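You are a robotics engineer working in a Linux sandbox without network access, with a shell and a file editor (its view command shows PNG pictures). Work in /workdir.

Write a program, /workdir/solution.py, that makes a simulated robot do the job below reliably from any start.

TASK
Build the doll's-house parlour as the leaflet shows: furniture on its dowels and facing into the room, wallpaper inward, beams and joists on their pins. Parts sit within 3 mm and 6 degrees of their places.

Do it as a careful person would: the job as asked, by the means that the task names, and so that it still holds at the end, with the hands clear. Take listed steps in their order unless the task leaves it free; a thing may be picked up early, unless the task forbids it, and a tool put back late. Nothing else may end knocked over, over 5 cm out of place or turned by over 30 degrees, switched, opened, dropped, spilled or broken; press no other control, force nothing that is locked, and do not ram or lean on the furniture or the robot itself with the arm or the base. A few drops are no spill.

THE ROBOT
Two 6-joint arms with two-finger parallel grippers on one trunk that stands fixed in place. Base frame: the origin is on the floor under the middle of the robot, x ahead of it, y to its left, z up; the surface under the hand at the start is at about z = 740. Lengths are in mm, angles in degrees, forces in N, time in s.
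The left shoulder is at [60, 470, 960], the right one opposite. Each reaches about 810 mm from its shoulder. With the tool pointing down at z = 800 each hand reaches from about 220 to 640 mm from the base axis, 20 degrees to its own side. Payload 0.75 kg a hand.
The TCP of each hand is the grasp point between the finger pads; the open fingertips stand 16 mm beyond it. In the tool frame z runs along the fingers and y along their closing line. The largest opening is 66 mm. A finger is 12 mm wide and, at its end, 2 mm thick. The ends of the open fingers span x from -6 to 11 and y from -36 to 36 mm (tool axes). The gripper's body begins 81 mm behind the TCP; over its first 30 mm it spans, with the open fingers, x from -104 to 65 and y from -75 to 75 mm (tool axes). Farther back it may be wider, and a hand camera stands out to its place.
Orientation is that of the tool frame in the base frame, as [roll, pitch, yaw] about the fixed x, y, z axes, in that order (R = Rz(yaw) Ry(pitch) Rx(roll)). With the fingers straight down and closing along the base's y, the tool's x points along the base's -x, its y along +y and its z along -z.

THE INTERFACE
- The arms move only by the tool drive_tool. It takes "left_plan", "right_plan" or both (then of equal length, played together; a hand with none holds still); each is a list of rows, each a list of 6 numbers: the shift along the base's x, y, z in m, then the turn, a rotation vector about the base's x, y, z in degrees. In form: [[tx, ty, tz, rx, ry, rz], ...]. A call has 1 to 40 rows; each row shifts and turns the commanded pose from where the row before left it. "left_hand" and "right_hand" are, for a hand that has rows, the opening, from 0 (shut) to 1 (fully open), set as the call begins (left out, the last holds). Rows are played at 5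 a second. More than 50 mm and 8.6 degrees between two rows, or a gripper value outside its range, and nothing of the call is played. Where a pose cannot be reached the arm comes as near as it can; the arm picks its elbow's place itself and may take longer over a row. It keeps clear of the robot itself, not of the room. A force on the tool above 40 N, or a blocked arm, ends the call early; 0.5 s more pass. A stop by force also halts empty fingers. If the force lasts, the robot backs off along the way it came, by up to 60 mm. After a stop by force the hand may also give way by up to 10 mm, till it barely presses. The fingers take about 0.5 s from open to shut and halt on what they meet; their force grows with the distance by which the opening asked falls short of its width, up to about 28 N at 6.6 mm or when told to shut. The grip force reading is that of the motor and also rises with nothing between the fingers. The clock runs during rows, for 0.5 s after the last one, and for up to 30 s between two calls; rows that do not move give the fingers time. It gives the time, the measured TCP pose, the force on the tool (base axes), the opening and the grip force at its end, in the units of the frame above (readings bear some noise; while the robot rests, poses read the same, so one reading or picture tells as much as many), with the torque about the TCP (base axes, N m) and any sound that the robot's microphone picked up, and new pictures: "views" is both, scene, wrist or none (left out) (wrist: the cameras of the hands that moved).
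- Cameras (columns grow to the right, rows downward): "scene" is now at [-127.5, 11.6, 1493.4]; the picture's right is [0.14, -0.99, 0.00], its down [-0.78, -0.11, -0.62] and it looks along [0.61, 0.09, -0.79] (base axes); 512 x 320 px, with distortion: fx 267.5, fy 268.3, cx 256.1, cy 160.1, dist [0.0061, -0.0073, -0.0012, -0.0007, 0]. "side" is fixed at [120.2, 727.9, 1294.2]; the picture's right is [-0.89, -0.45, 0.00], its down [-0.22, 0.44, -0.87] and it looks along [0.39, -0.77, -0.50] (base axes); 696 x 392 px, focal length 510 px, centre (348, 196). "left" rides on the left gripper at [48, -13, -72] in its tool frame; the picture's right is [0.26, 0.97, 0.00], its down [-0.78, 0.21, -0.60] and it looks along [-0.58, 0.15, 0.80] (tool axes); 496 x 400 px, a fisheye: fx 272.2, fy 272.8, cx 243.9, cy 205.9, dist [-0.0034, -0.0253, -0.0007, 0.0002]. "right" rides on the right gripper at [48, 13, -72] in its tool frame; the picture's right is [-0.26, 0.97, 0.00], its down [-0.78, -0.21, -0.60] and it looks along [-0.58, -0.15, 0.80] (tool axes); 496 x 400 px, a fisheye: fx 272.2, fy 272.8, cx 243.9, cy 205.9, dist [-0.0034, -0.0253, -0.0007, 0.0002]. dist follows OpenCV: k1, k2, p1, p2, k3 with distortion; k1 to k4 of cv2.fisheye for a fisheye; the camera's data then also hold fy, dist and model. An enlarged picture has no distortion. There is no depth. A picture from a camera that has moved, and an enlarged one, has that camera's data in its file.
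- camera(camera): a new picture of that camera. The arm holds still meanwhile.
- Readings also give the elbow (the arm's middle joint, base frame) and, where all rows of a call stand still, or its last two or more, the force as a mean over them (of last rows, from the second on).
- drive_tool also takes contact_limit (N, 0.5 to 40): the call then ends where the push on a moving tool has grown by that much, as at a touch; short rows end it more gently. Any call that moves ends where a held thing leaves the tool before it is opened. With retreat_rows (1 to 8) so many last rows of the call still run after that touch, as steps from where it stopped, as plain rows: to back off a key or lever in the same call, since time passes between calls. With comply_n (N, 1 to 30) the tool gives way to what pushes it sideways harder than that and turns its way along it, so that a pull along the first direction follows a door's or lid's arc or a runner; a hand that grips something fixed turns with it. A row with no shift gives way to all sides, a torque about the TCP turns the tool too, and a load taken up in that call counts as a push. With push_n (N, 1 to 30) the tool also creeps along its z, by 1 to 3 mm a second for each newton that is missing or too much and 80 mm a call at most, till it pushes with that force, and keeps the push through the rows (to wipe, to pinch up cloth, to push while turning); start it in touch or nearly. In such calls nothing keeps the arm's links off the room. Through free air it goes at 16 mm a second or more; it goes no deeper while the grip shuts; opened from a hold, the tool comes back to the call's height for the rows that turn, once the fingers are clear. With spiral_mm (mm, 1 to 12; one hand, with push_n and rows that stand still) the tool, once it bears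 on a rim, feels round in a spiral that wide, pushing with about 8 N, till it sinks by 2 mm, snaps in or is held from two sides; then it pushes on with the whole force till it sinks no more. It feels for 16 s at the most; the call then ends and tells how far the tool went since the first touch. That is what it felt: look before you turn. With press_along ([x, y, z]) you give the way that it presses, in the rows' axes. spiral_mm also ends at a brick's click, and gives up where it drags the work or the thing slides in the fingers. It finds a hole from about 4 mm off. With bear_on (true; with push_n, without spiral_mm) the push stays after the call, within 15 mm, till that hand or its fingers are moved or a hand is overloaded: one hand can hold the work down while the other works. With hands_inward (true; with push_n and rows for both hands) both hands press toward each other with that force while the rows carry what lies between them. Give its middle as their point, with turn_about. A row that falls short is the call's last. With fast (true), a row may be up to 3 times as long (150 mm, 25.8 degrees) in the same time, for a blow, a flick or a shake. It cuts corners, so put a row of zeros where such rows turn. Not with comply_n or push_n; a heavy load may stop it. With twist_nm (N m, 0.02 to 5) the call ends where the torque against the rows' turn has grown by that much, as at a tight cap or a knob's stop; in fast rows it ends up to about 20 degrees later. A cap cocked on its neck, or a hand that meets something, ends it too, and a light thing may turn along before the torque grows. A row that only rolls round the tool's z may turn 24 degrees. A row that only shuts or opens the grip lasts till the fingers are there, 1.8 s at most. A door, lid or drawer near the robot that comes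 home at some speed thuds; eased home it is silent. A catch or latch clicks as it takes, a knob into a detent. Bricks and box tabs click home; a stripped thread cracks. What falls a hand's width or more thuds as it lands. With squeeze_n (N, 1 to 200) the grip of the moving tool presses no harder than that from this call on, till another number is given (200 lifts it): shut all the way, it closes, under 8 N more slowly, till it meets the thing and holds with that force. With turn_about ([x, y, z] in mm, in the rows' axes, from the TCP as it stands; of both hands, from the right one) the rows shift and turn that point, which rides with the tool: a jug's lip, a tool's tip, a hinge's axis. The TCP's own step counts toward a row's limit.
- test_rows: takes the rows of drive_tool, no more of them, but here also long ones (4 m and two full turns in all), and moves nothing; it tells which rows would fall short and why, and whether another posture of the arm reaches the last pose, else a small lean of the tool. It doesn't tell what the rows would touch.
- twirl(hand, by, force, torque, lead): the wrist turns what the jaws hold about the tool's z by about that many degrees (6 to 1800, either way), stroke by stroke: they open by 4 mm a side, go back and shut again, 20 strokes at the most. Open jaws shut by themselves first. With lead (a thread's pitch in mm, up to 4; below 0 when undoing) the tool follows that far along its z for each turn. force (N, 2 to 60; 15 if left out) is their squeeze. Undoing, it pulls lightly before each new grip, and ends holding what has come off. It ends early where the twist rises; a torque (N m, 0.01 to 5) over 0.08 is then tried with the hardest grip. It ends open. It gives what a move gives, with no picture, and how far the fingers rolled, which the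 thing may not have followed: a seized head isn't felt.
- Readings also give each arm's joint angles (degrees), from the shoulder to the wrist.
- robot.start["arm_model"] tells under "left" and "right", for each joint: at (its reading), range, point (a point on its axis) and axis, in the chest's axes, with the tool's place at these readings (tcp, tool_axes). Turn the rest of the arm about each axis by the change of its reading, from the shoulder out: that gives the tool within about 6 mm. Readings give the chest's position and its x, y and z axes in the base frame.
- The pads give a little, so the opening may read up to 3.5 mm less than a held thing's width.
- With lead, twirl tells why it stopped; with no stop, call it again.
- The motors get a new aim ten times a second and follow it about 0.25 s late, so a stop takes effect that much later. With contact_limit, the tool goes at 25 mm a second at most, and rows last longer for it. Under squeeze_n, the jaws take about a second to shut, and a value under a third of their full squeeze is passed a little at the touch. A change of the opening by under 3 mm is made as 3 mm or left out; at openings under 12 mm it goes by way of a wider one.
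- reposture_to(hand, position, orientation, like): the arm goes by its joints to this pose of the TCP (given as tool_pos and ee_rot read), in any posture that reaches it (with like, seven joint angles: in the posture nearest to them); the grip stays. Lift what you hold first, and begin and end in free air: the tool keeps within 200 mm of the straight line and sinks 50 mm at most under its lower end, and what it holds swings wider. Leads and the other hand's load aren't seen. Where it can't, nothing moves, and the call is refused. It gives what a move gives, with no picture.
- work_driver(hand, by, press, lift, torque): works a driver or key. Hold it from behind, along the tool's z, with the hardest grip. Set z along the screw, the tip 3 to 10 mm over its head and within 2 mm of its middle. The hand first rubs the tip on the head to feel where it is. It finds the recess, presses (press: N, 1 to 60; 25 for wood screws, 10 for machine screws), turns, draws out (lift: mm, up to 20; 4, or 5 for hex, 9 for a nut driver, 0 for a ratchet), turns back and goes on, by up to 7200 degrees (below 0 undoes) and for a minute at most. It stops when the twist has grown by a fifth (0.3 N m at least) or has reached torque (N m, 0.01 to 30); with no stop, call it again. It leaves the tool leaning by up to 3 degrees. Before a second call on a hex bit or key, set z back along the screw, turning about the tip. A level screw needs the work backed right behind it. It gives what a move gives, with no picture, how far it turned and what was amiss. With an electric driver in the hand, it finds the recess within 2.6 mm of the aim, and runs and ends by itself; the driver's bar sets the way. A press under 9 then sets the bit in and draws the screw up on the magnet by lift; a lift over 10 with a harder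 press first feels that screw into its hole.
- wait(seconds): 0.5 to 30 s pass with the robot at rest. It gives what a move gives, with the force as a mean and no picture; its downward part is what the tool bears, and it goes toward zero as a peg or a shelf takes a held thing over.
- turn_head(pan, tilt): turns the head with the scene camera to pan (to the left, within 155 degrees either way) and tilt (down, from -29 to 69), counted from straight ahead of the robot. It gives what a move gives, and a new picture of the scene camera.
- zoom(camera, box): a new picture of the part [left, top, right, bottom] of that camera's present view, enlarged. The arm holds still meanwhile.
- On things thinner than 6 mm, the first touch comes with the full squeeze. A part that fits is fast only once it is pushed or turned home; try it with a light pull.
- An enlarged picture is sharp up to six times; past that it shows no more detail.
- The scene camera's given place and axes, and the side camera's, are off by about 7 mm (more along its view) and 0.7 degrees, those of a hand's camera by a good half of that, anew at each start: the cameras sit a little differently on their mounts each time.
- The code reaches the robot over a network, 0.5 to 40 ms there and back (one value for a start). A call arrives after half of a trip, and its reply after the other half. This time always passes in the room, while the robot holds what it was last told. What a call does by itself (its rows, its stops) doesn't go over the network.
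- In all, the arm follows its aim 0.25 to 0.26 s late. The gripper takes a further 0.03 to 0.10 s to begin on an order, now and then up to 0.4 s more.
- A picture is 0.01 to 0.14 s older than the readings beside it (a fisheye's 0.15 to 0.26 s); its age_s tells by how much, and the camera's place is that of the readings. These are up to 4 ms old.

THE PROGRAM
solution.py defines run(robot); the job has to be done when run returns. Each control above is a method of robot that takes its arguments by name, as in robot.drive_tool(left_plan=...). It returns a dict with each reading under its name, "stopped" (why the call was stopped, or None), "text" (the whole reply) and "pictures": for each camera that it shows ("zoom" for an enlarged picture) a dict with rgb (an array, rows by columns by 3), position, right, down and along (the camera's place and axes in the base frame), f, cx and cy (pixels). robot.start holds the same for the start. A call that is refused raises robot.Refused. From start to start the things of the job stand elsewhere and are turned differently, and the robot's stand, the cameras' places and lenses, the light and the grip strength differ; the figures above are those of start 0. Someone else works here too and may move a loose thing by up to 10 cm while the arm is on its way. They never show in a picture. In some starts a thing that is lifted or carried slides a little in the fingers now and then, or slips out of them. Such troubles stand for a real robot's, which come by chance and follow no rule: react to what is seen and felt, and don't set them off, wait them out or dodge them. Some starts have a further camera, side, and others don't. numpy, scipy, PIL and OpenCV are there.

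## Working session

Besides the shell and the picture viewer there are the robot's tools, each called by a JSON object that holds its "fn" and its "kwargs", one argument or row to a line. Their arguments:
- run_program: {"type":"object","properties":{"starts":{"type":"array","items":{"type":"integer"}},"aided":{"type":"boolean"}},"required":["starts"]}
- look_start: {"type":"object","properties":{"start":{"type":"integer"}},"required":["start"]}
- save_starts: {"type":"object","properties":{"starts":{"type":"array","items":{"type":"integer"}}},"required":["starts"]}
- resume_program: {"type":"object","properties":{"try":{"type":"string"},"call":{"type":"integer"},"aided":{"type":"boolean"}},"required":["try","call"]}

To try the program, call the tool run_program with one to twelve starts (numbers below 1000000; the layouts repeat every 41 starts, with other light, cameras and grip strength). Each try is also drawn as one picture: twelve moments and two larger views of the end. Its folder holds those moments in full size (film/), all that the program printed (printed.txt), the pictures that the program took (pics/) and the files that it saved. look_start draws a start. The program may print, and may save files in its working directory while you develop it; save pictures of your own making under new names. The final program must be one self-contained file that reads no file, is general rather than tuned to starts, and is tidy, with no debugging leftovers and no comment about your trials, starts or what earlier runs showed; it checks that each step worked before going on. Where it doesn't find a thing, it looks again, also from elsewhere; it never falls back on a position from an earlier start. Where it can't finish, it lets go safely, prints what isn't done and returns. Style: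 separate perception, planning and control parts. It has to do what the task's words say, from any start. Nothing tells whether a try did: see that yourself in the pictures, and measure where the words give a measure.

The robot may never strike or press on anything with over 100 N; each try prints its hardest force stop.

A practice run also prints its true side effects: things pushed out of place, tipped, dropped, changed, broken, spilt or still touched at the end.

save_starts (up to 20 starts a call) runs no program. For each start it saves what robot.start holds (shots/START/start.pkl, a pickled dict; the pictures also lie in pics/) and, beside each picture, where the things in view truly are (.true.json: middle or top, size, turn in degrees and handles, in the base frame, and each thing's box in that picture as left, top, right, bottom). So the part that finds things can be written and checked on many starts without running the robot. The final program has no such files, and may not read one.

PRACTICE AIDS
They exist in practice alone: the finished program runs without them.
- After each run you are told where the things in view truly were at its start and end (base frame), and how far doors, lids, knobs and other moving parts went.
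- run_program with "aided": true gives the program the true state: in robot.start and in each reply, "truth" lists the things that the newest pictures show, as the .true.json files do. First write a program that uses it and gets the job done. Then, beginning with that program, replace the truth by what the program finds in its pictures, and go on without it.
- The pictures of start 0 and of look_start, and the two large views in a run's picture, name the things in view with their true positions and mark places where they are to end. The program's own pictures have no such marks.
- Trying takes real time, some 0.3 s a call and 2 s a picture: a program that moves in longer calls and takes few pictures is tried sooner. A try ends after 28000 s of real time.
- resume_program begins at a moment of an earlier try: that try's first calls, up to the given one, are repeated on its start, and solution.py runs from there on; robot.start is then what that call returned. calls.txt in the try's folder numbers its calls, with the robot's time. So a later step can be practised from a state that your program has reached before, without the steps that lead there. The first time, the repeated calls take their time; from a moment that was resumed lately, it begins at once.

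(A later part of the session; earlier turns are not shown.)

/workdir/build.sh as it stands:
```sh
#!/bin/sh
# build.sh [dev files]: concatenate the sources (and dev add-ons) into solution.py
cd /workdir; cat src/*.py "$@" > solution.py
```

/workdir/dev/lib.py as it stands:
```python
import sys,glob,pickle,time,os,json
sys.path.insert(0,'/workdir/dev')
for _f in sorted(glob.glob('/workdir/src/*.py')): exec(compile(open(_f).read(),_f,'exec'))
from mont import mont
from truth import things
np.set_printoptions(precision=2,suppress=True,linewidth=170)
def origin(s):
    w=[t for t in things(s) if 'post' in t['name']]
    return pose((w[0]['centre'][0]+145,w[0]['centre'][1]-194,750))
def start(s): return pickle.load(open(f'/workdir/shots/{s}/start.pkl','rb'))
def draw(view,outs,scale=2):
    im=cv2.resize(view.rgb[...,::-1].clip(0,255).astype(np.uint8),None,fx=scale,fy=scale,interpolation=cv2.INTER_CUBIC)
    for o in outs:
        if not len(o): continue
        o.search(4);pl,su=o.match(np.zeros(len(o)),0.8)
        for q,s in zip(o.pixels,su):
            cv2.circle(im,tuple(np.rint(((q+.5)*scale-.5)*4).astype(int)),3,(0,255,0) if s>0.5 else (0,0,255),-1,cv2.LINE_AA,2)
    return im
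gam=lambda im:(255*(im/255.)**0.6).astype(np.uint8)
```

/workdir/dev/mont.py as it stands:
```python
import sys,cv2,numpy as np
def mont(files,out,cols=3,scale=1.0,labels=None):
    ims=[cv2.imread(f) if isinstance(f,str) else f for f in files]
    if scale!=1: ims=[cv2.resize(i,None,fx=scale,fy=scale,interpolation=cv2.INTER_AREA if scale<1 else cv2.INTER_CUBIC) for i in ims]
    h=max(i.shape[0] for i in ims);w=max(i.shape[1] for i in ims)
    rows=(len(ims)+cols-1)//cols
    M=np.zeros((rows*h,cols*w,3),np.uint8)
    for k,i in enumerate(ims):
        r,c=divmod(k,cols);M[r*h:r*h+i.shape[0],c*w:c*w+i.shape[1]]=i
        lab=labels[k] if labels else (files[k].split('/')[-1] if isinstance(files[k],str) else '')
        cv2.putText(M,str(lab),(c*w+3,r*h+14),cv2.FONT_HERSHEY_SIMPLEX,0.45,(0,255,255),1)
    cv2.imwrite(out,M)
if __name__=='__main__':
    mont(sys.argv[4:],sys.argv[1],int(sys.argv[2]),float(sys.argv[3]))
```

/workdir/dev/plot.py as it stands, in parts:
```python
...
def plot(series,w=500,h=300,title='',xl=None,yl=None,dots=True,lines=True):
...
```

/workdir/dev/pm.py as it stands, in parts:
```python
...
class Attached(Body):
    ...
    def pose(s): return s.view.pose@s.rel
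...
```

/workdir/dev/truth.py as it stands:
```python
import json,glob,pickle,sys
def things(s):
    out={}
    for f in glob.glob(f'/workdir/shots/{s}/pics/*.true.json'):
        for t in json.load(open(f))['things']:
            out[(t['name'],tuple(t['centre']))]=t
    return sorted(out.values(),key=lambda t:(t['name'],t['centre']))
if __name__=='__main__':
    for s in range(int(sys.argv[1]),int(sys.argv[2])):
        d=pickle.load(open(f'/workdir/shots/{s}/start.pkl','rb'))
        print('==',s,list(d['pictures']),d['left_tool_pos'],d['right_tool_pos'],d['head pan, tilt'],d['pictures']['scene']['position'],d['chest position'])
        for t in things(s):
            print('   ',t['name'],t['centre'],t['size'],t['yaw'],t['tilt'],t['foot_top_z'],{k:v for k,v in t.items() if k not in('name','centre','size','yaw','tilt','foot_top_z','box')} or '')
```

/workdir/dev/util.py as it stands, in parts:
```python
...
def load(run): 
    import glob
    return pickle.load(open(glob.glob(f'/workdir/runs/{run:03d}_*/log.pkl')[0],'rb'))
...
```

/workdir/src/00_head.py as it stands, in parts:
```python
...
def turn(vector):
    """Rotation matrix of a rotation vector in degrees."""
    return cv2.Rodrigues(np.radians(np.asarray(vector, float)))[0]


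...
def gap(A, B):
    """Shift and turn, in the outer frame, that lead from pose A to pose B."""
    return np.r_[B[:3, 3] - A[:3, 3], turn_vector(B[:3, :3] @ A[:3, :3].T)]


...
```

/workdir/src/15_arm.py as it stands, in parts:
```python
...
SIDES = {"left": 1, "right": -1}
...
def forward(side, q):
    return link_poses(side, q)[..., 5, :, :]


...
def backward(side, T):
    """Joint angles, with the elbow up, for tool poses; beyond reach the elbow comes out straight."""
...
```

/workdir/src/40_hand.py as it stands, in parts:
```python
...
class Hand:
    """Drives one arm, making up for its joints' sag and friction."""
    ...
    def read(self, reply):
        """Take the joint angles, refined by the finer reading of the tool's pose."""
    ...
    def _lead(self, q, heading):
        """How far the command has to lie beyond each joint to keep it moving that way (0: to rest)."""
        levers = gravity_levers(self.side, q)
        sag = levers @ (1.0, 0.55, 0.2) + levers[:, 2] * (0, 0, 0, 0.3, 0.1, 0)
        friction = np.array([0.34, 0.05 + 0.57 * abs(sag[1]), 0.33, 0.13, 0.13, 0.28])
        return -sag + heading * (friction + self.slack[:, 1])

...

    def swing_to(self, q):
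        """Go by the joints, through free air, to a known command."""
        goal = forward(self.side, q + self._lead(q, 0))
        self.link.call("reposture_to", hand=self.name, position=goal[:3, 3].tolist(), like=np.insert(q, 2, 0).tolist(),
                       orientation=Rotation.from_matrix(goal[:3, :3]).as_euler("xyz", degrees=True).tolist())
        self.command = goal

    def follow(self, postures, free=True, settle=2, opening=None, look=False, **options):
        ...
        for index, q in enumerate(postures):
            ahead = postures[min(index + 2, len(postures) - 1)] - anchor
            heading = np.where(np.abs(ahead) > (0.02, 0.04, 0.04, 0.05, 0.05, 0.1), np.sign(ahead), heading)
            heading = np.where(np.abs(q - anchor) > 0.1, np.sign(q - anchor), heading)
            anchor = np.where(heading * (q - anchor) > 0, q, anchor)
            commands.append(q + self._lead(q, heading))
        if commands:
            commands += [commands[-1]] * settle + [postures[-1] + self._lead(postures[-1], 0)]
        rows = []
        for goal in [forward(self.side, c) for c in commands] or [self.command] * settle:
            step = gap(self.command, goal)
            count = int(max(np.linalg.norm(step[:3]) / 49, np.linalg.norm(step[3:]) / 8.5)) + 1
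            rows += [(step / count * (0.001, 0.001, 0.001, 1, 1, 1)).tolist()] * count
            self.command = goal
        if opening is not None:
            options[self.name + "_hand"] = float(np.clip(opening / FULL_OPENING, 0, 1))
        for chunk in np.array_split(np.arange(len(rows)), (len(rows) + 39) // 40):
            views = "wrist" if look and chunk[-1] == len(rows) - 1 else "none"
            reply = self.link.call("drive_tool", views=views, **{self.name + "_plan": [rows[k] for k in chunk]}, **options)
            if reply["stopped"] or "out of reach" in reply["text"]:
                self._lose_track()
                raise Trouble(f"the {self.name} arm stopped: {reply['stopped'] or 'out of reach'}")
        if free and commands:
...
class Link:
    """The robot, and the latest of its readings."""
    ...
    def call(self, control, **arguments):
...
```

View /workdir/v/m.png

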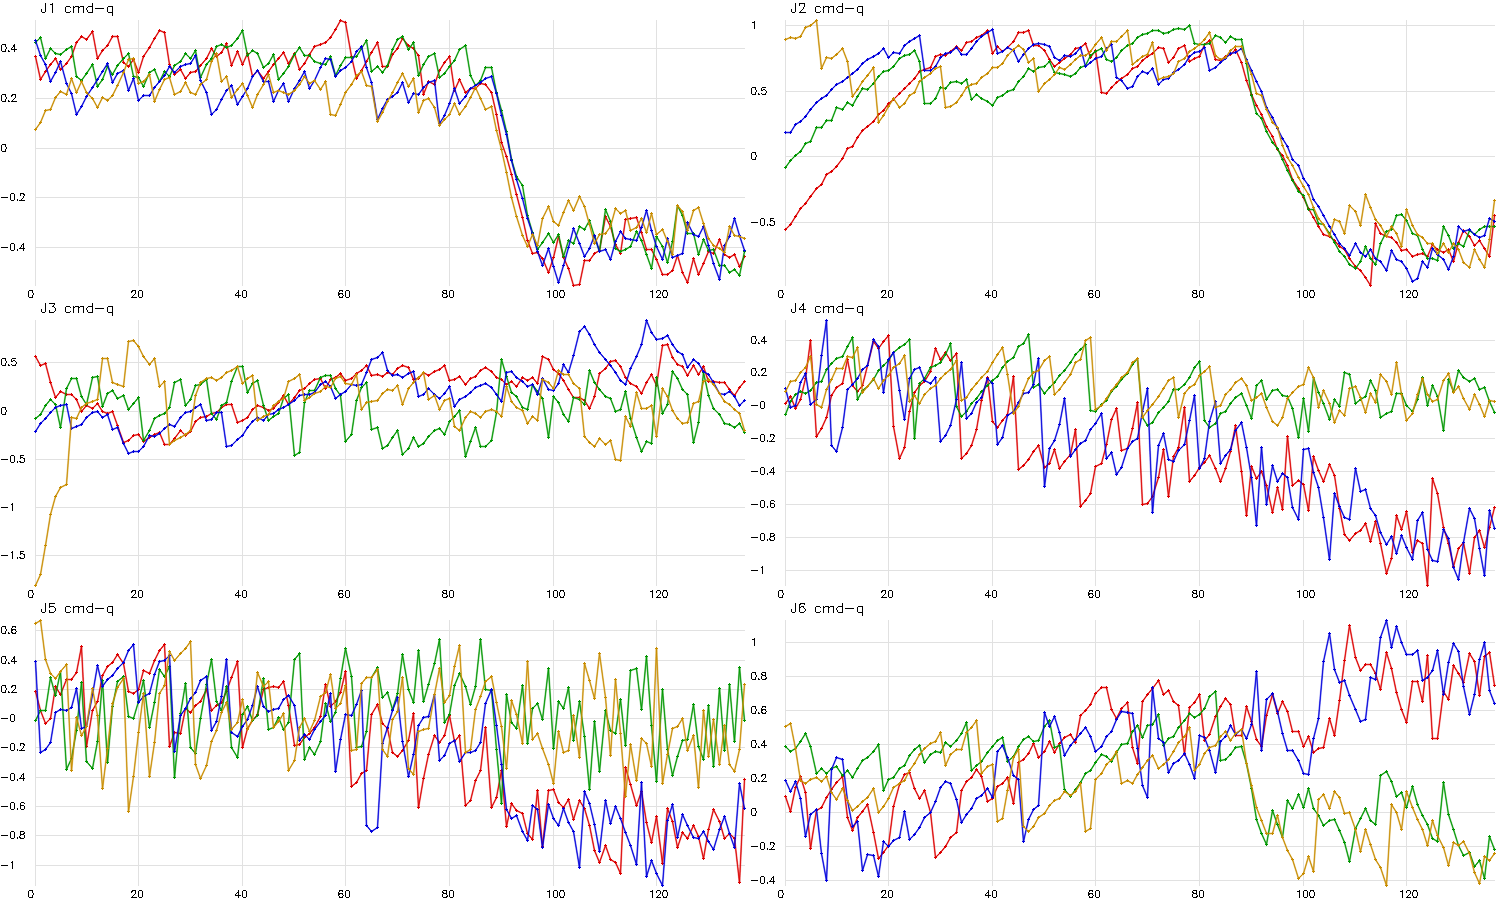

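```bash
cd /workdir; cat > dev/c2.py <<'E'
from lib import *
from plot import *
ims=[]
Q=[np.array([20,25,70,-40,50,60.]),np.array([10,40,50,40,70,-60.])]
Ls=[pickle.load(open(f'runs/013_start{s}/log.pkl','rb')) for s in(0,4)]
for h,side in((0,1),(1,-1)):
  for L in Ls:
    A=[l for l in L if l[0]=='A'][2:]
    G=np.array([gap(forward(side,Q[h]+l[3][h]),forward(side,Q[h]+l[2][-1])) for l in A])
    ims.append(plot([(np.arange(len(G)),G[:,k]) for k in(3,4,5)],750,300,'rot err side %d'%side))
  for k in(10,100):
    print(gap(forward(side,Q[h]+A[k][2][-1]),forward(side,Q[h]+A[k+1][2][-1])).round(4).tolist())
mont(ims,'v/m.png',2,labels=[' ']*6)
E
python dev/c2.py; sed -n 8,12p runs/013_start0/calls.txt | cut -c1-400
```

```text
[-0.1955, -0.3968, -0.8493, -0.031, 0.1061, 0.0122]
[0.552, 0.7369, 1.6417, 0.044, -0.2129, -0.0338]
[-0.3431, 0.5129, -0.6526, 0.033, 0.1414, 0.0381]
[0.8034, -0.963, 1.2288, -0.0524, -0.2852, -0.0717]
8 9.4 s drive_tool
9 10.1 s drive_tool
10 10.9 s drive_tool
11 11.7 s drive_tool
12 12.4 s drive_tool
```

View /workdir/v/m.png

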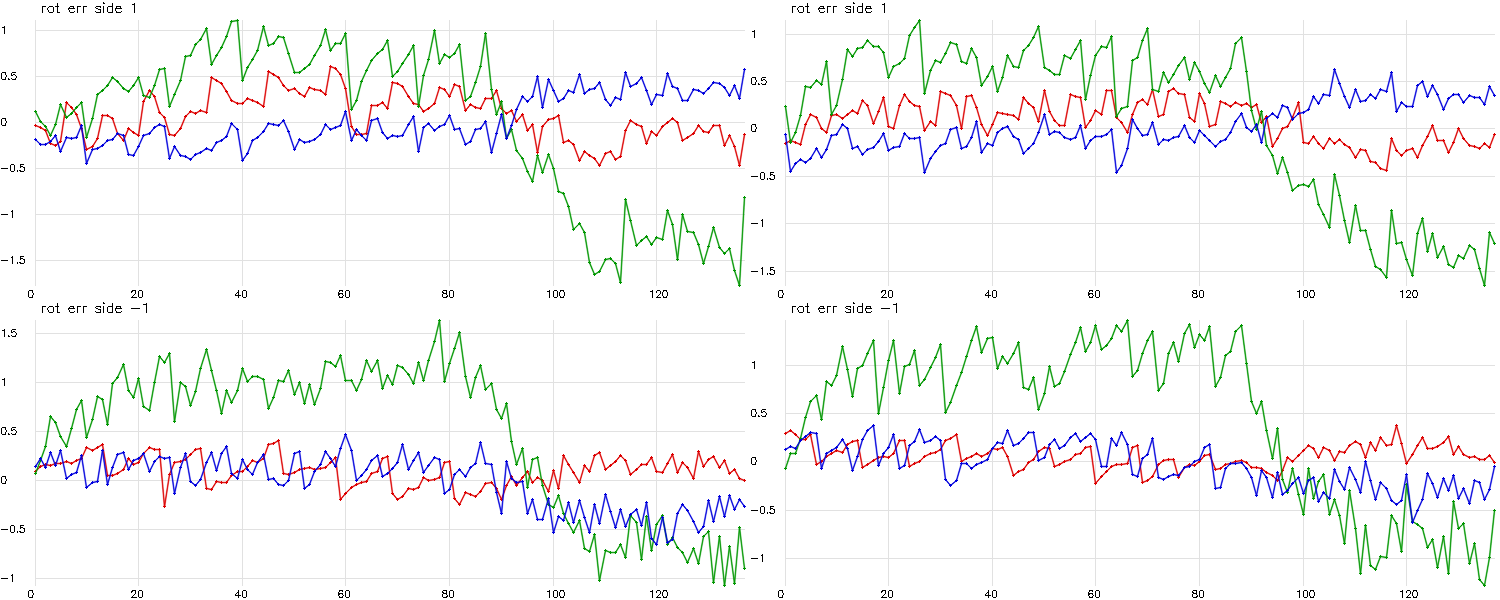

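```bash
cd /workdir; cat > dev/c2.py <<'E'
from lib import *
from plot import *
Q=[np.array([20,25,70,-40,50,60.]),np.array([10,40,50,40,70,-60.])]
Ls=[pickle.load(open(f'runs/013_start{s}/log.pkl','rb')) for s in(0,4)]
class H: pass
for dp,dr in((9,9),(1,9),(1,1),(1,2),(9,1),(2,2)):
  print(dp,dr)
  for h,side in((0,1),(1,-1)):
    hh=H();hh.side=side;hh.slack=np.zeros((6,2));b=Q[h]+Hand._lead(hh,Q[h],0)
    L=Ls[0];cmd=forward(side,b);real=cmd.copy();out=[]
    for l in L:
        for o in l[2]:
            g=forward(side,b+o);st=gap(cmd,g);cmd=g
            real=pose(real[:3,3]+st[:3].round(dp),turn(st[3:].round(dr))@real[:3,:3])
        out.append(backward(side,real)-b-l[3][h])
    out=np.array(out)
    print('  ',out[25:45].mean(0),out[70:90].mean(0),out[120:140].mean(0),out[145:178].mean(0))
E
python dev/c2.py
```

```text
9 9
   [ 0.37  0.75 -0.14  0.02  0.13  0.06] [ 0.31  0.77  0.38 -0.36 -0.24  0.59] [-0.45 -0.7   0.38 -0.8  -0.78  0.74] [-0.14 -0.12  0.66 -0.55 -0.67  0.78]
   [0.36 0.55 0.14 0.16 0.06 0.36] [ 0.35  0.92 -0.27  0.04  0.23  0.5 ] [-0.4  -0.61 -0.    0.08 -0.06 -0.08] [-0.09  0.14  0.01  0.02 -0.01  0.16]
1 9
   [ 0.38  0.6   0.23 -0.1  -0.02  0.26] [ 0.41  0.7   0.33 -0.34 -0.08  0.59] [-0.32 -0.79  0.27 -0.77 -0.55  0.7 ] [ 0.05 -0.13  0.39 -0.52 -0.34  0.75]
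   [ 0.31  0.74 -0.06  0.17  0.09  0.33] [ 0.36  0.88 -0.3   0.02  0.28  0.56] [-0.38 -0.59 -0.14  0.04  0.02  0.03] [-0.04  0.01 -0.   -0.03  0.07  0.29]
1 1
   [ 0.55  0.55  0.59 -1.14 -0.23  0.27] [ 0.75  0.51  1.24 -2.44 -0.75  0.41] [ 0.27 -0.41  0.16 -3.29  0.29  0.78] [ 0.76 -0.43  2.21 -5.25 -1.5   3.27]
   [ 0.83 -0.8   2.46 -1.15 -2.59  0.33] [ 1.55 -2.62  5.28 -2.94 -5.98  0.66] [ 1.46 -5.47  8.06 -4.51 -9.18  0.78] [  2.04  -5.57   9.26  -5.06 -10.53  -0.19]
1 2
   [ 0.38  0.65  0.12 -0.01  0.11  0.08] [ 0.38  0.78  0.09 -0.04  0.15  0.16] [-0.34 -0.61 -0.21 -0.26 -0.03  0.05] [-0.01 -0.02  0.05 -0.03 -0.01  0.07]
   [ 0.33  0.72 -0.03  0.09  0.05  0.32] [ 0.36  0.81 -0.16  0.06  0.15  0.34] [-0.36 -0.67  0.02  0.02 -0.13 -0.17] [-0.04  0.01 -0.   -0.02  0.07  0.03]
9 1
   [ 0.53  0.7   0.22 -1.01 -0.08  0.07] [ 0.65  0.58  1.29 -2.46 -0.91  0.42] [ 0.15 -0.32  0.27 -3.33  0.06  0.84] [ 0.57 -0.42  2.47 -5.32 -1.82  3.35]
   [ 0.88 -0.98  2.65 -1.17 -2.62  0.37] [ 1.54 -2.58  5.32 -2.92 -6.03  0.6 ] [ 1.43 -5.48  8.18 -4.45 -9.25  0.68] [  1.99  -5.45   9.29  -4.98 -10.63  -0.34]
2 2
   [ 0.37  0.8  -0.25  0.12  0.26 -0.12] [ 0.28  0.85  0.15 -0.05 -0.    0.17] [-0.47 -0.52 -0.1  -0.29 -0.27  0.1 ] [-0.19 -0.    0.31 -0.06 -0.34  0.11]
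   [0.38 0.52 0.17 0.08 0.02 0.35] [ 0.35  0.85 -0.13  0.08  0.1   0.28] [-0.39 -0.69  0.16  0.06 -0.21 -0.28] [-0.1   0.14  0.01  0.03  0.   -0.11]
```

```bash
cd /workdir; cat > dev/c2.py <<'E'
from lib import *
from plot import *
Q=[np.array([20,25,70,-40,50,60.]),np.array([10,40,50,40,70,-60.])]
Ls=[pickle.load(open(f'runs/013_start{s}/log.pkl','rb')) for s in(0,4)]
class H: pass
ims=[]
for h,side in((0,1),(1,-1)):
  for L in Ls:
    hh=H();hh.side=side;hh.slack=np.zeros((6,2));b=Q[h]+Hand._lead(hh,Q[h],0)
    cmd=forward(side,b);real=cmd.copy();out=[]
    for l in L:
        for o in l[2]:
            g=forward(side,b+o);st=gap(cmd,g);cmd=g
            real=pose(real[:3,3]+st[:3].round(1),turn(st[3:].round(2))@real[:3,:3])
        out.append(backward(side,real)-b-l[3][h])
    out=np.array(out);n=np.arange(len(out));q=np.array([l[3][h] for l in L])
    ims.append(plot([(n[40:125],q[40:125,j]+.5*j) for j in range(6)],750,520,'q side %d'%side))
    for m in('D0','D1','D2'):
        e=out[[l[0]==m for l in L]];print(h,m,e.mean(0),e.std(0))
mont(ims,'v/m.png',2,labels=[' ']*6)
E
python dev/c2.py
```

```text
0 D0 [-0.01  0.03 -0.02  0.02 -0.05  0.03] [0.14 0.14 0.25 0.16 0.14 0.24]
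0 D1 [ 0.01 -0.09  0.2   0.03 -0.03  0.07] [0.08 0.17 0.27 0.15 0.17 0.17]
0 D2 [ 0.    0.03 -0.04 -0.13  0.04  0.11] [0.1  0.13 0.18 0.15 0.19 0.15]
0 D0 [-0.03 -0.04  0.03 -0.05  0.01  0.02] [0.14 0.21 0.25 0.15 0.19 0.15]
0 D1 [-0.02  0.04 -0.04  0.05  0.05  0.01] [0.12 0.24 0.51 0.18 0.2  0.28]
0 D2 [ 0.01 -0.01 -0.01  0.05 -0.04  0.01] [0.13 0.11 0.17 0.15 0.15 0.17]
1 D0 [-0.07  0.04  0.01  0.02 -0.01 -0.01] [0.07 0.3  0.36 0.11 0.28 0.11]
1 D1 [-0.01  0.04 -0.02 -0.02  0.14  0.07] [0.08 0.26 0.4  0.09 0.19 0.23]
1 D2 [-0.05  0.02 -0.05 -0.07  0.08  0.08] [0.07 0.15 0.26 0.04 0.26 0.07]
1 D0 [-0.02  0.13  0.05  0.06 -0.15 -0.01] [0.1  0.21 0.36 0.1  0.18 0.17]
1 D1 [-0.    0.08  0.11  0.11 -0.06 -0.  ] [0.09 0.28 0.42 0.08 0.16 0.24]
1 D2 [-0.04  0.16 -0.02  0.03 -0.14  0.08] [0.07 0.19 0.27 0.09 0.17 0.13]
```

View /workdir/v/m.png

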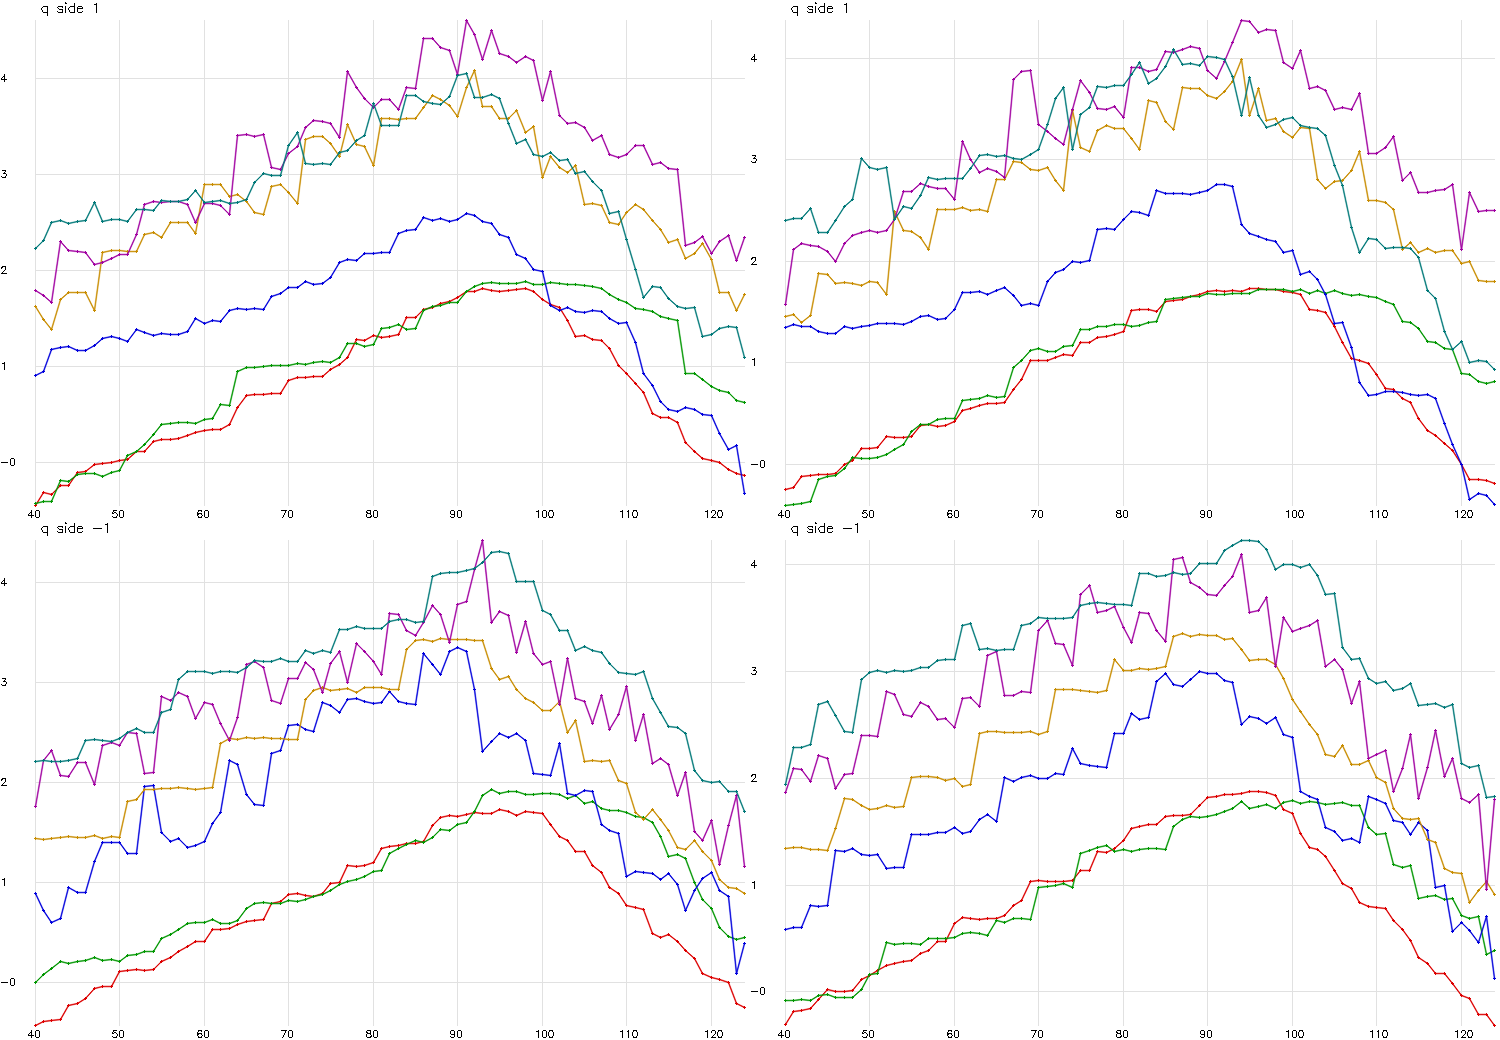

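```bash
cd /workdir; cat > dev/x2.py <<'E'

# ---------------- experiment ----------------
import pickle,time
def run(robot):
    link=Link(robot);hands=[Hand(link,n) for n in SIDES];LOG=[]
    for h in hands: link.listeners.append(h.read)
    Q=[np.array([20,40,32,0,70,0.]),np.array([10,35,36,0,70,0.])]
    for h,q in zip(hands,Q): h.swing_to(q)
    def play(rows,tag,**kw):
        r=link.call('drive_tool',left_plan=rows,right_plan=rows,**kw)
        LOG.append((tag,r['time'],[h.q.copy() for h in hands],[h.read_tool[:3,3] for h in hands]));pickle.dump(LOG,open('log.pkl','wb'))
    z=[0]*6
    for k in range(24): play([[0,0,.0001*(-1)**k,0,0,0],z],'tiny')
    for k in range(16): play([[0,0,.0001*(-1)**i,0,0,0] for i in range(10)]+[z],'many')
    for k in range(16): play([[0,0,.0001*(-1)**k,0,0,0],z],'contact',contact_limit=20)
    for k in range(16): play([[0,0,.01,0,0,0],z,[0,0,-.01,0,0,0],z],'10mm')
    for k in range(16): play([[0,0,.01,0,0,0],z]+[[0,0,-.001,0,0,0]]*10+[z],'10slow')
    for k in range(16): play([[0,0,.0001*(-1)**k,0,0,0],z],'comply',comply_n=30)
    for k in range(8): play([z,z],'zero')
E
./build.sh dev/x2.py
```

```text
(no output)
```

{"fn": "run_program", "kwargs": {
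  "starts": [4],
  "aided": true
}}

```text
start 4: the program ran to its end; ended at 179 s after 114 calls; force stops 0; side effects: none; picture: runs/014_start4/film.png
truly, at the start (base frame, mm): model fireplace middle [381.0, -15.0, 776.0], turned -85.0 degrees; model dresser middle [477.0, -230.0, 789.0], turned -84.0 degrees; model longcase clock middle [468.0, -332.0, 792.0], turned -90.0 degrees; round model table middle [409.0, -112.0, 766.0], turned 142.0 degrees; model armchair middle [471.0, -411.0, 762.0], turned 62.0 degrees; slotted corner post middle [415.0, 370.0, 819.0], turned -90.0 degrees; slotted corner post middle [415.0, 318.0, 819.0], turned -90.0 degrees; slotted corner post middle [415.0, 266.0, 819.0], turned -90.0 degrees; slotted corner post middle [415.0, 214.0, 819.0], turned -90.0 degrees; long wall panel middle [656.0, 292.0, 804.0], turned -90.0 degrees; window wall panel middle [587.0, 292.0, 804.0], turned -90.0 degrees; door wall panel middle [513.0, 292.0, 804.0], turned -90.0 degrees; long ceiling beam middle [662.0, -255.0, 767.0], turned -90.0 degrees; pale ceiling joist middle [566.0, -256.0, 762.0], turned -90.0 degrees; long ceiling beam middle [614.0, -255.0, 767.0], turned -90.0 degrees; pale ceiling joist middle [524.0, -255.0, 762.0], turned -90.0 degrees
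truly, at the end (base frame, mm): model fireplace middle [381.0, -15.0, 776.0], turned -85.0 degrees; model dresser middle [477.0, -230.0, 789.0], turned -84.0 degrees; model longcase clock middle [468.0, -332.0, 792.0], turned -90.0 degrees; round model table middle [409.0, -112.0, 766.0], turned 142.0 degrees; model armchair middle [471.0, -411.0, 762.0], turned 62.0 degrees; slotted corner post middle [415.0, 370.0, 819.0], turned -90.0 degrees; slotted corner post middle [415.0, 318.0, 819.0], turned -90.0 degrees; slotted corner post middle [415.0, 266.0, 819.0], turned -90.0 degrees; slotted corner post middle [415.0, 214.0, 819.0], turned -90.0 degrees; long wall panel middle [656.0, 292.0, 804.0], turned -90.0 degrees; window wall panel middle [587.0, 292.0, 804.0], turned -90.0 degrees; door wall panel middle [513.0, 292.0, 804.0], turned -90.0 degrees; long ceiling beam middle [662.0, -255.0, 767.0], turned -90.0 degrees; pale ceiling joist middle [566.0, -256.0, 762.0], turned -90.0 degrees; long ceiling beam middle [614.0, -255.0, 767.0], turned -90.0 degrees; pale ceiling joist middle [524.0, -255.0, 762.0], turned -90.0 degrees
```

```bash
cd /workdir; cat > dev/c2.py <<'E'
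from lib import *
L=pickle.load(open(sorted(glob.glob('runs/*_start4/log.pkl'))[-1],'rb'))
for t in dict.fromkeys(l[0] for l in L):
    q=np.array([l[2] for l in L if l[0]==t]);p=np.array([l[3] for l in L if l[0]==t])
    for h in(0,1):
        r=600*np.cos(np.radians(q[:,h,2]-11.2)/2)
        print(t,h,'q',q[:,h].std(0),'p',p[:,h].std(0),'r %.2f'%r.std(),(r-r.mean()).round(1)[:12])
E
python dev/c2.py
```

```text
tiny 0 q [0.01 0.19 0.39 0.02 0.18 0.04] p [0.6  0.18 2.55] r 0.37 [-0.3 -0.3 -0.3 -0.3 -0.2 -0.2 -0.2 -0.  -0.  -0.  -0.   0.4]
tiny 1 q [0.03 0.15 0.32 0.02 0.18 0.06] p [0.37 0.34 0.41] r 0.35 [-0.2 -0.5 -0.5 -0.5 -0.5 -0.3 -0.1 -0.1 -0.1 -0.1 -0.   0. ]
many 0 q [0.01 0.11 0.48 0.01 0.29 0.04] p [0.39 0.15 3.13] r 0.45 [-0.6  0.4 -0.3  0.2  0.6  0.7  0.  -0.7 -0.1 -0.7 -0.1  0.5]
many 1 q [0.02 0.03 0.19 0.01 0.1  0.04] p [0.16 0.16 1.26] r 0.21 [ 0.2  0.3  0.3  0.1  0.1  0.1 -0.2 -0.1 -0.4 -0.4 -0.3  0.1]
contact 0 q [0.01 0.03 0.19 0.01 0.16 0.01] p [0.3  0.09 1.19] r 0.17 [ 0.  -0.2 -0.2 -0.3  0.   0.1 -0.  -0.1  0.5  0.1  0.1  0.1]
contact 1 q [0.   0.05 0.16 0.01 0.16 0.02] p [0.19 0.05 0.43] r 0.18 [ 0.1 -0.1 -0.1 -0.1 -0.1 -0.1 -0.3 -0.2 -0.2 -0.2  0.2  0.2]
10mm 0 q [0.01 0.42 0.81 0.02 0.41 0.01] p [0.68 0.23 0.58] r 0.70 [-0.1 -0.2  0.4  0.8 -0.7 -0.5 -0.7  1.3 -0.8 -0.7  1.6  0.2]
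10mm 1 q [0.02 0.21 0.52 0.03 0.31 0.01] p [0.32 0.15 1.8 ] r 0.56 [-0.1 -0.3 -0.1  0.1  0.8  0.5  0.9  0.4 -0.1 -1.1 -0.8 -0.5]
10slow 0 q [0.01 0.22 0.46 0.01 0.27 0.  ] p [0.28 0.15 0.56] r 0.42 [-0.7 -0.3  0.7  0.3 -0.4  0.3  0.  -0.5  0.4 -0.4  0.1  0.1]
10slow 1 q [0.01 0.13 0.36 0.01 0.18 0.04] p [0.36 0.13 2.25] r 0.39 [-0.2  0.5  0.1 -0.7  0.   0.7 -0.4  0.3 -0.4 -0.2 -0.2  0.1]
comply 0 q [0.01 0.11 0.08 0.   0.03 0.  ] p [0.3  0.11 0.71] r 0.08 [ 0.1  0.1  0.1  0.1  0.1  0.   0.  -0.  -0.  -0.   0.  -0. ]
comply 1 q [0.01 0.09 0.07 0.   0.04 0.  ] p [0.21 0.07 0.56] r 0.08 [ 0.1  0.1  0.1  0.1  0.   0.   0.   0.   0.  -0.1 -0.1 -0. ]
zero 0 q [0.   0.04 0.02 0.   0.03 0.  ] p [0.22 0.04 0.28] r 0.02 [ 0.  0.  0.  0. -0. -0. -0. -0.]
zero 1 q [0.01 0.03 0.02 0.   0.03 0.  ] p [0.11 0.07 0.29] r 0.03 [ 0. -0. -0. -0. -0.  0.  0.  0.]
```

```bash
cd /workdir; python - <<'E'
s=open('src/40_hand.py').read()
old=s[s.index("        rows = []\n"):s.index("        if opening is not None:")]
new='''        rows = [row for c in commands for row in self._rows_to(forward(self.side, c))] or [[0.0] * 6] * settle
'''
s=s.replace(old,new)
s=s.replace('''    def swing_to(self, q):''','''    def _rows_to(self, goal):
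        """Rows that take the command to a pose, in the steps of 0.1 mm and 0.01 degrees that the robot takes."""
        step, rows = gap(self.command, goal), []
        for left in range(int(max(np.linalg.norm(step[:3]) / 49, np.linalg.norm(step[3:]) / 8.5)) + 1, 0, -1):
            step = gap(self.command, goal) / left
            shift, angle = step[:3].round(1), step[3:].round(2)
            self.command = pose(self.command[:3, 3] + shift, turn(angle) @ self.command[:3, :3])
            rows.append([*(shift / 1000).round(4).tolist(), *angle.tolist()])
        return rows

    def swing_to(self, q):''')
open('src/40_hand.py','w').write(s)
E
cat > dev/x2.py <<'E'

# ---------------- experiment ----------------
import pickle,time
def run(robot):
    link=Link(robot);hands=[Hand(link,n) for n in SIDES];LOG=[]
    for h in hands: link.listeners.append(h.read)
    Q=[np.array([20,25,70,-40,50,60.]),np.array([10,40,50,40,70,-60.])]
    for h,q in zip(hands,Q): h.swing_to(q)
    base=[backward(h.side,h.command) for h in hands]
    def play(offs,tag,**kw):
        for h,b in zip(hands,base): kw[h.name+'_plan']=[r for o in offs for r in h._rows_to(forward(h.side,b+o))]
        r=link.call('drive_tool',**kw)
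        LOG.append((tag,r['time'],[backward(h.side,h.command)-b for h,b in zip(hands,base)],[h.q-q for h,q in zip(hands,Q)],r['text']));pickle.dump(LOG,open('log.pkl','wb'))
    one=np.ones(6)
    for tag,kw in(('comply',dict(comply_n=30)),('contact',dict(contact_limit=25))):
        play([-one,-2*one,-3*one],'Z');play([-2*one,-one],'Z')
        for v in np.arange(-1,1.5,.05): play([v*one],tag,**kw)
        for v in np.arange(1.5,-1.5,-.1): play([v*one],tag,**kw)
E
./build.sh dev/x2.py
```

```text
(no output)
```

{"fn": "run_program", "kwargs": {
  "starts": [4],
  "aided": true
}}

```text
start 4: the program ran to its end; ended at 130 s after 166 calls; force stops 0; side effects: none; picture: runs/015_start4/film.png
truly, at the start (base frame, mm): model fireplace middle [381.0, -15.0, 776.0], turned -85.0 degrees; model dresser middle [477.0, -230.0, 789.0], turned -84.0 degrees; model longcase clock middle [468.0, -332.0, 792.0], turned -90.0 degrees; round model table middle [409.0, -112.0, 766.0], turned 142.0 degrees; model armchair middle [471.0, -411.0, 762.0], turned 62.0 degrees; slotted corner post middle [415.0, 370.0, 819.0], turned -90.0 degrees; slotted corner post middle [415.0, 318.0, 819.0], turned -90.0 degrees; slotted corner post middle [415.0, 266.0, 819.0], turned -90.0 degrees; slotted corner post middle [415.0, 214.0, 819.0], turned -90.0 degrees; long wall panel middle [656.0, 292.0, 804.0], turned -90.0 degrees; window wall panel middle [587.0, 292.0, 804.0], turned -90.0 degrees; door wall panel middle [513.0, 292.0, 804.0], turned -90.0 degrees; long ceiling beam middle [662.0, -255.0, 767.0], turned -90.0 degrees; pale ceiling joist middle [566.0, -256.0, 762.0], turned -90.0 degrees; long ceiling beam middle [614.0, -255.0,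 767.0], turned -90.0 degrees; pale ceiling joist middle [524.0, -255.0, 762.0], turned -90.0 degrees
truly, at the end (base frame, mm): model fireplace middle [381.0, -15.0, 776.0], turned -85.0 degrees; model dresser middle [477.0, -230.0, 789.0], turned -84.0 degrees; model longcase clock middle [468.0, -332.0, 792.0], turned -90.0 degrees; round model table middle [409.0, -112.0, 766.0], turned 142.0 degrees; model armchair middle [471.0, -411.0, 762.0], turned 62.0 degrees; slotted corner post middle [415.0, 370.0, 819.0], turned -90.0 degrees; slotted corner post middle [415.0, 318.0, 819.0], turned -90.0 degrees; slotted corner post middle [415.0, 266.0, 819.0], turned -90.0 degrees; slotted corner post middle [415.0, 214.0, 819.0], turned -90.0 degrees; long wall panel middle [656.0, 292.0, 804.0], turned -90.0 degrees; window wall panel middle [587.0, 292.0, 804.0], turned -90.0 degrees; door wall panel middle [513.0, 292.0, 804.0], turned -90.0 degrees; long ceiling beam middle [662.0, -255.0, 767.0], turned -90.0 degrees; pale ceiling joist middle [566.0, -256.0, 762.0], turned -90.0 degrees; long ceiling beam middle [614.0, -255.0, 767.0], turned -90.0 degrees; pale ceiling joist middle [524.0, -255.0, 762.0], turned -90.0 degrees
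```

```bash
cd /workdir; cat > dev/c2.py <<'E'
from lib import *
from plot import *
L=pickle.load(open(sorted(glob.glob('runs/*_start4/log.pkl'))[-1],'rb'))
ims=[]
for tag in('comply','contact'):
  A=[l for l in L if l[0]==tag];n=np.arange(len(A))
  for h in(0,1):
    q=np.array([l[3][h] for l in A]);c=np.array([l[2][h] for l in A])
    ims.append(plot([(n,q[:,j]+.5*j) for j in range(6)]+[(n,c[:,0])],750,480,tag+' q side %d'%h))
  print(np.diff([l[1] for l in A]).mean());print(A[5][4][:300])
mont(ims,'v/m.png',2,labels=[' ']*6)
E
python dev/c2.py
```

```text
0.7683544303797468
time: 10.3
left_tool_pos: [657.6, 368.0, 1076.6]
left_ee_rot: [-174.0, 52.7, -153.3]
left_contact_force: [-2.5, 2.0, 0.0]
left_ft_torque: [0.03, -0.04, -0.02]
left_opening: 65.9
left_gripper_force: 0.2
left_joint angles: [19.0, 23.3, 0.0, 69.5, -40.8, 49.0, 59.4]
left_elbow: [224.1, 413.1, 1212.1]
r
0.7531645569620253
time: 73.8
left_tool_pos: [657.3, 368.3, 1076.3]
left_ee_rot: [-174.5, 52.6, -153.7]
left_contact_force: [-1.1, 0.5, 0.3]
left_ft_torque: [0.04, -0.01, -0.02]
left_opening: 65.9
left_gripper_force: 0.1
left_joint angles: [19.1, 23.3, 0.0, 69.6, -40.8, 49.2, 59.2]
left_elbow: [224.0, 413.1, 1212.0]
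r
```

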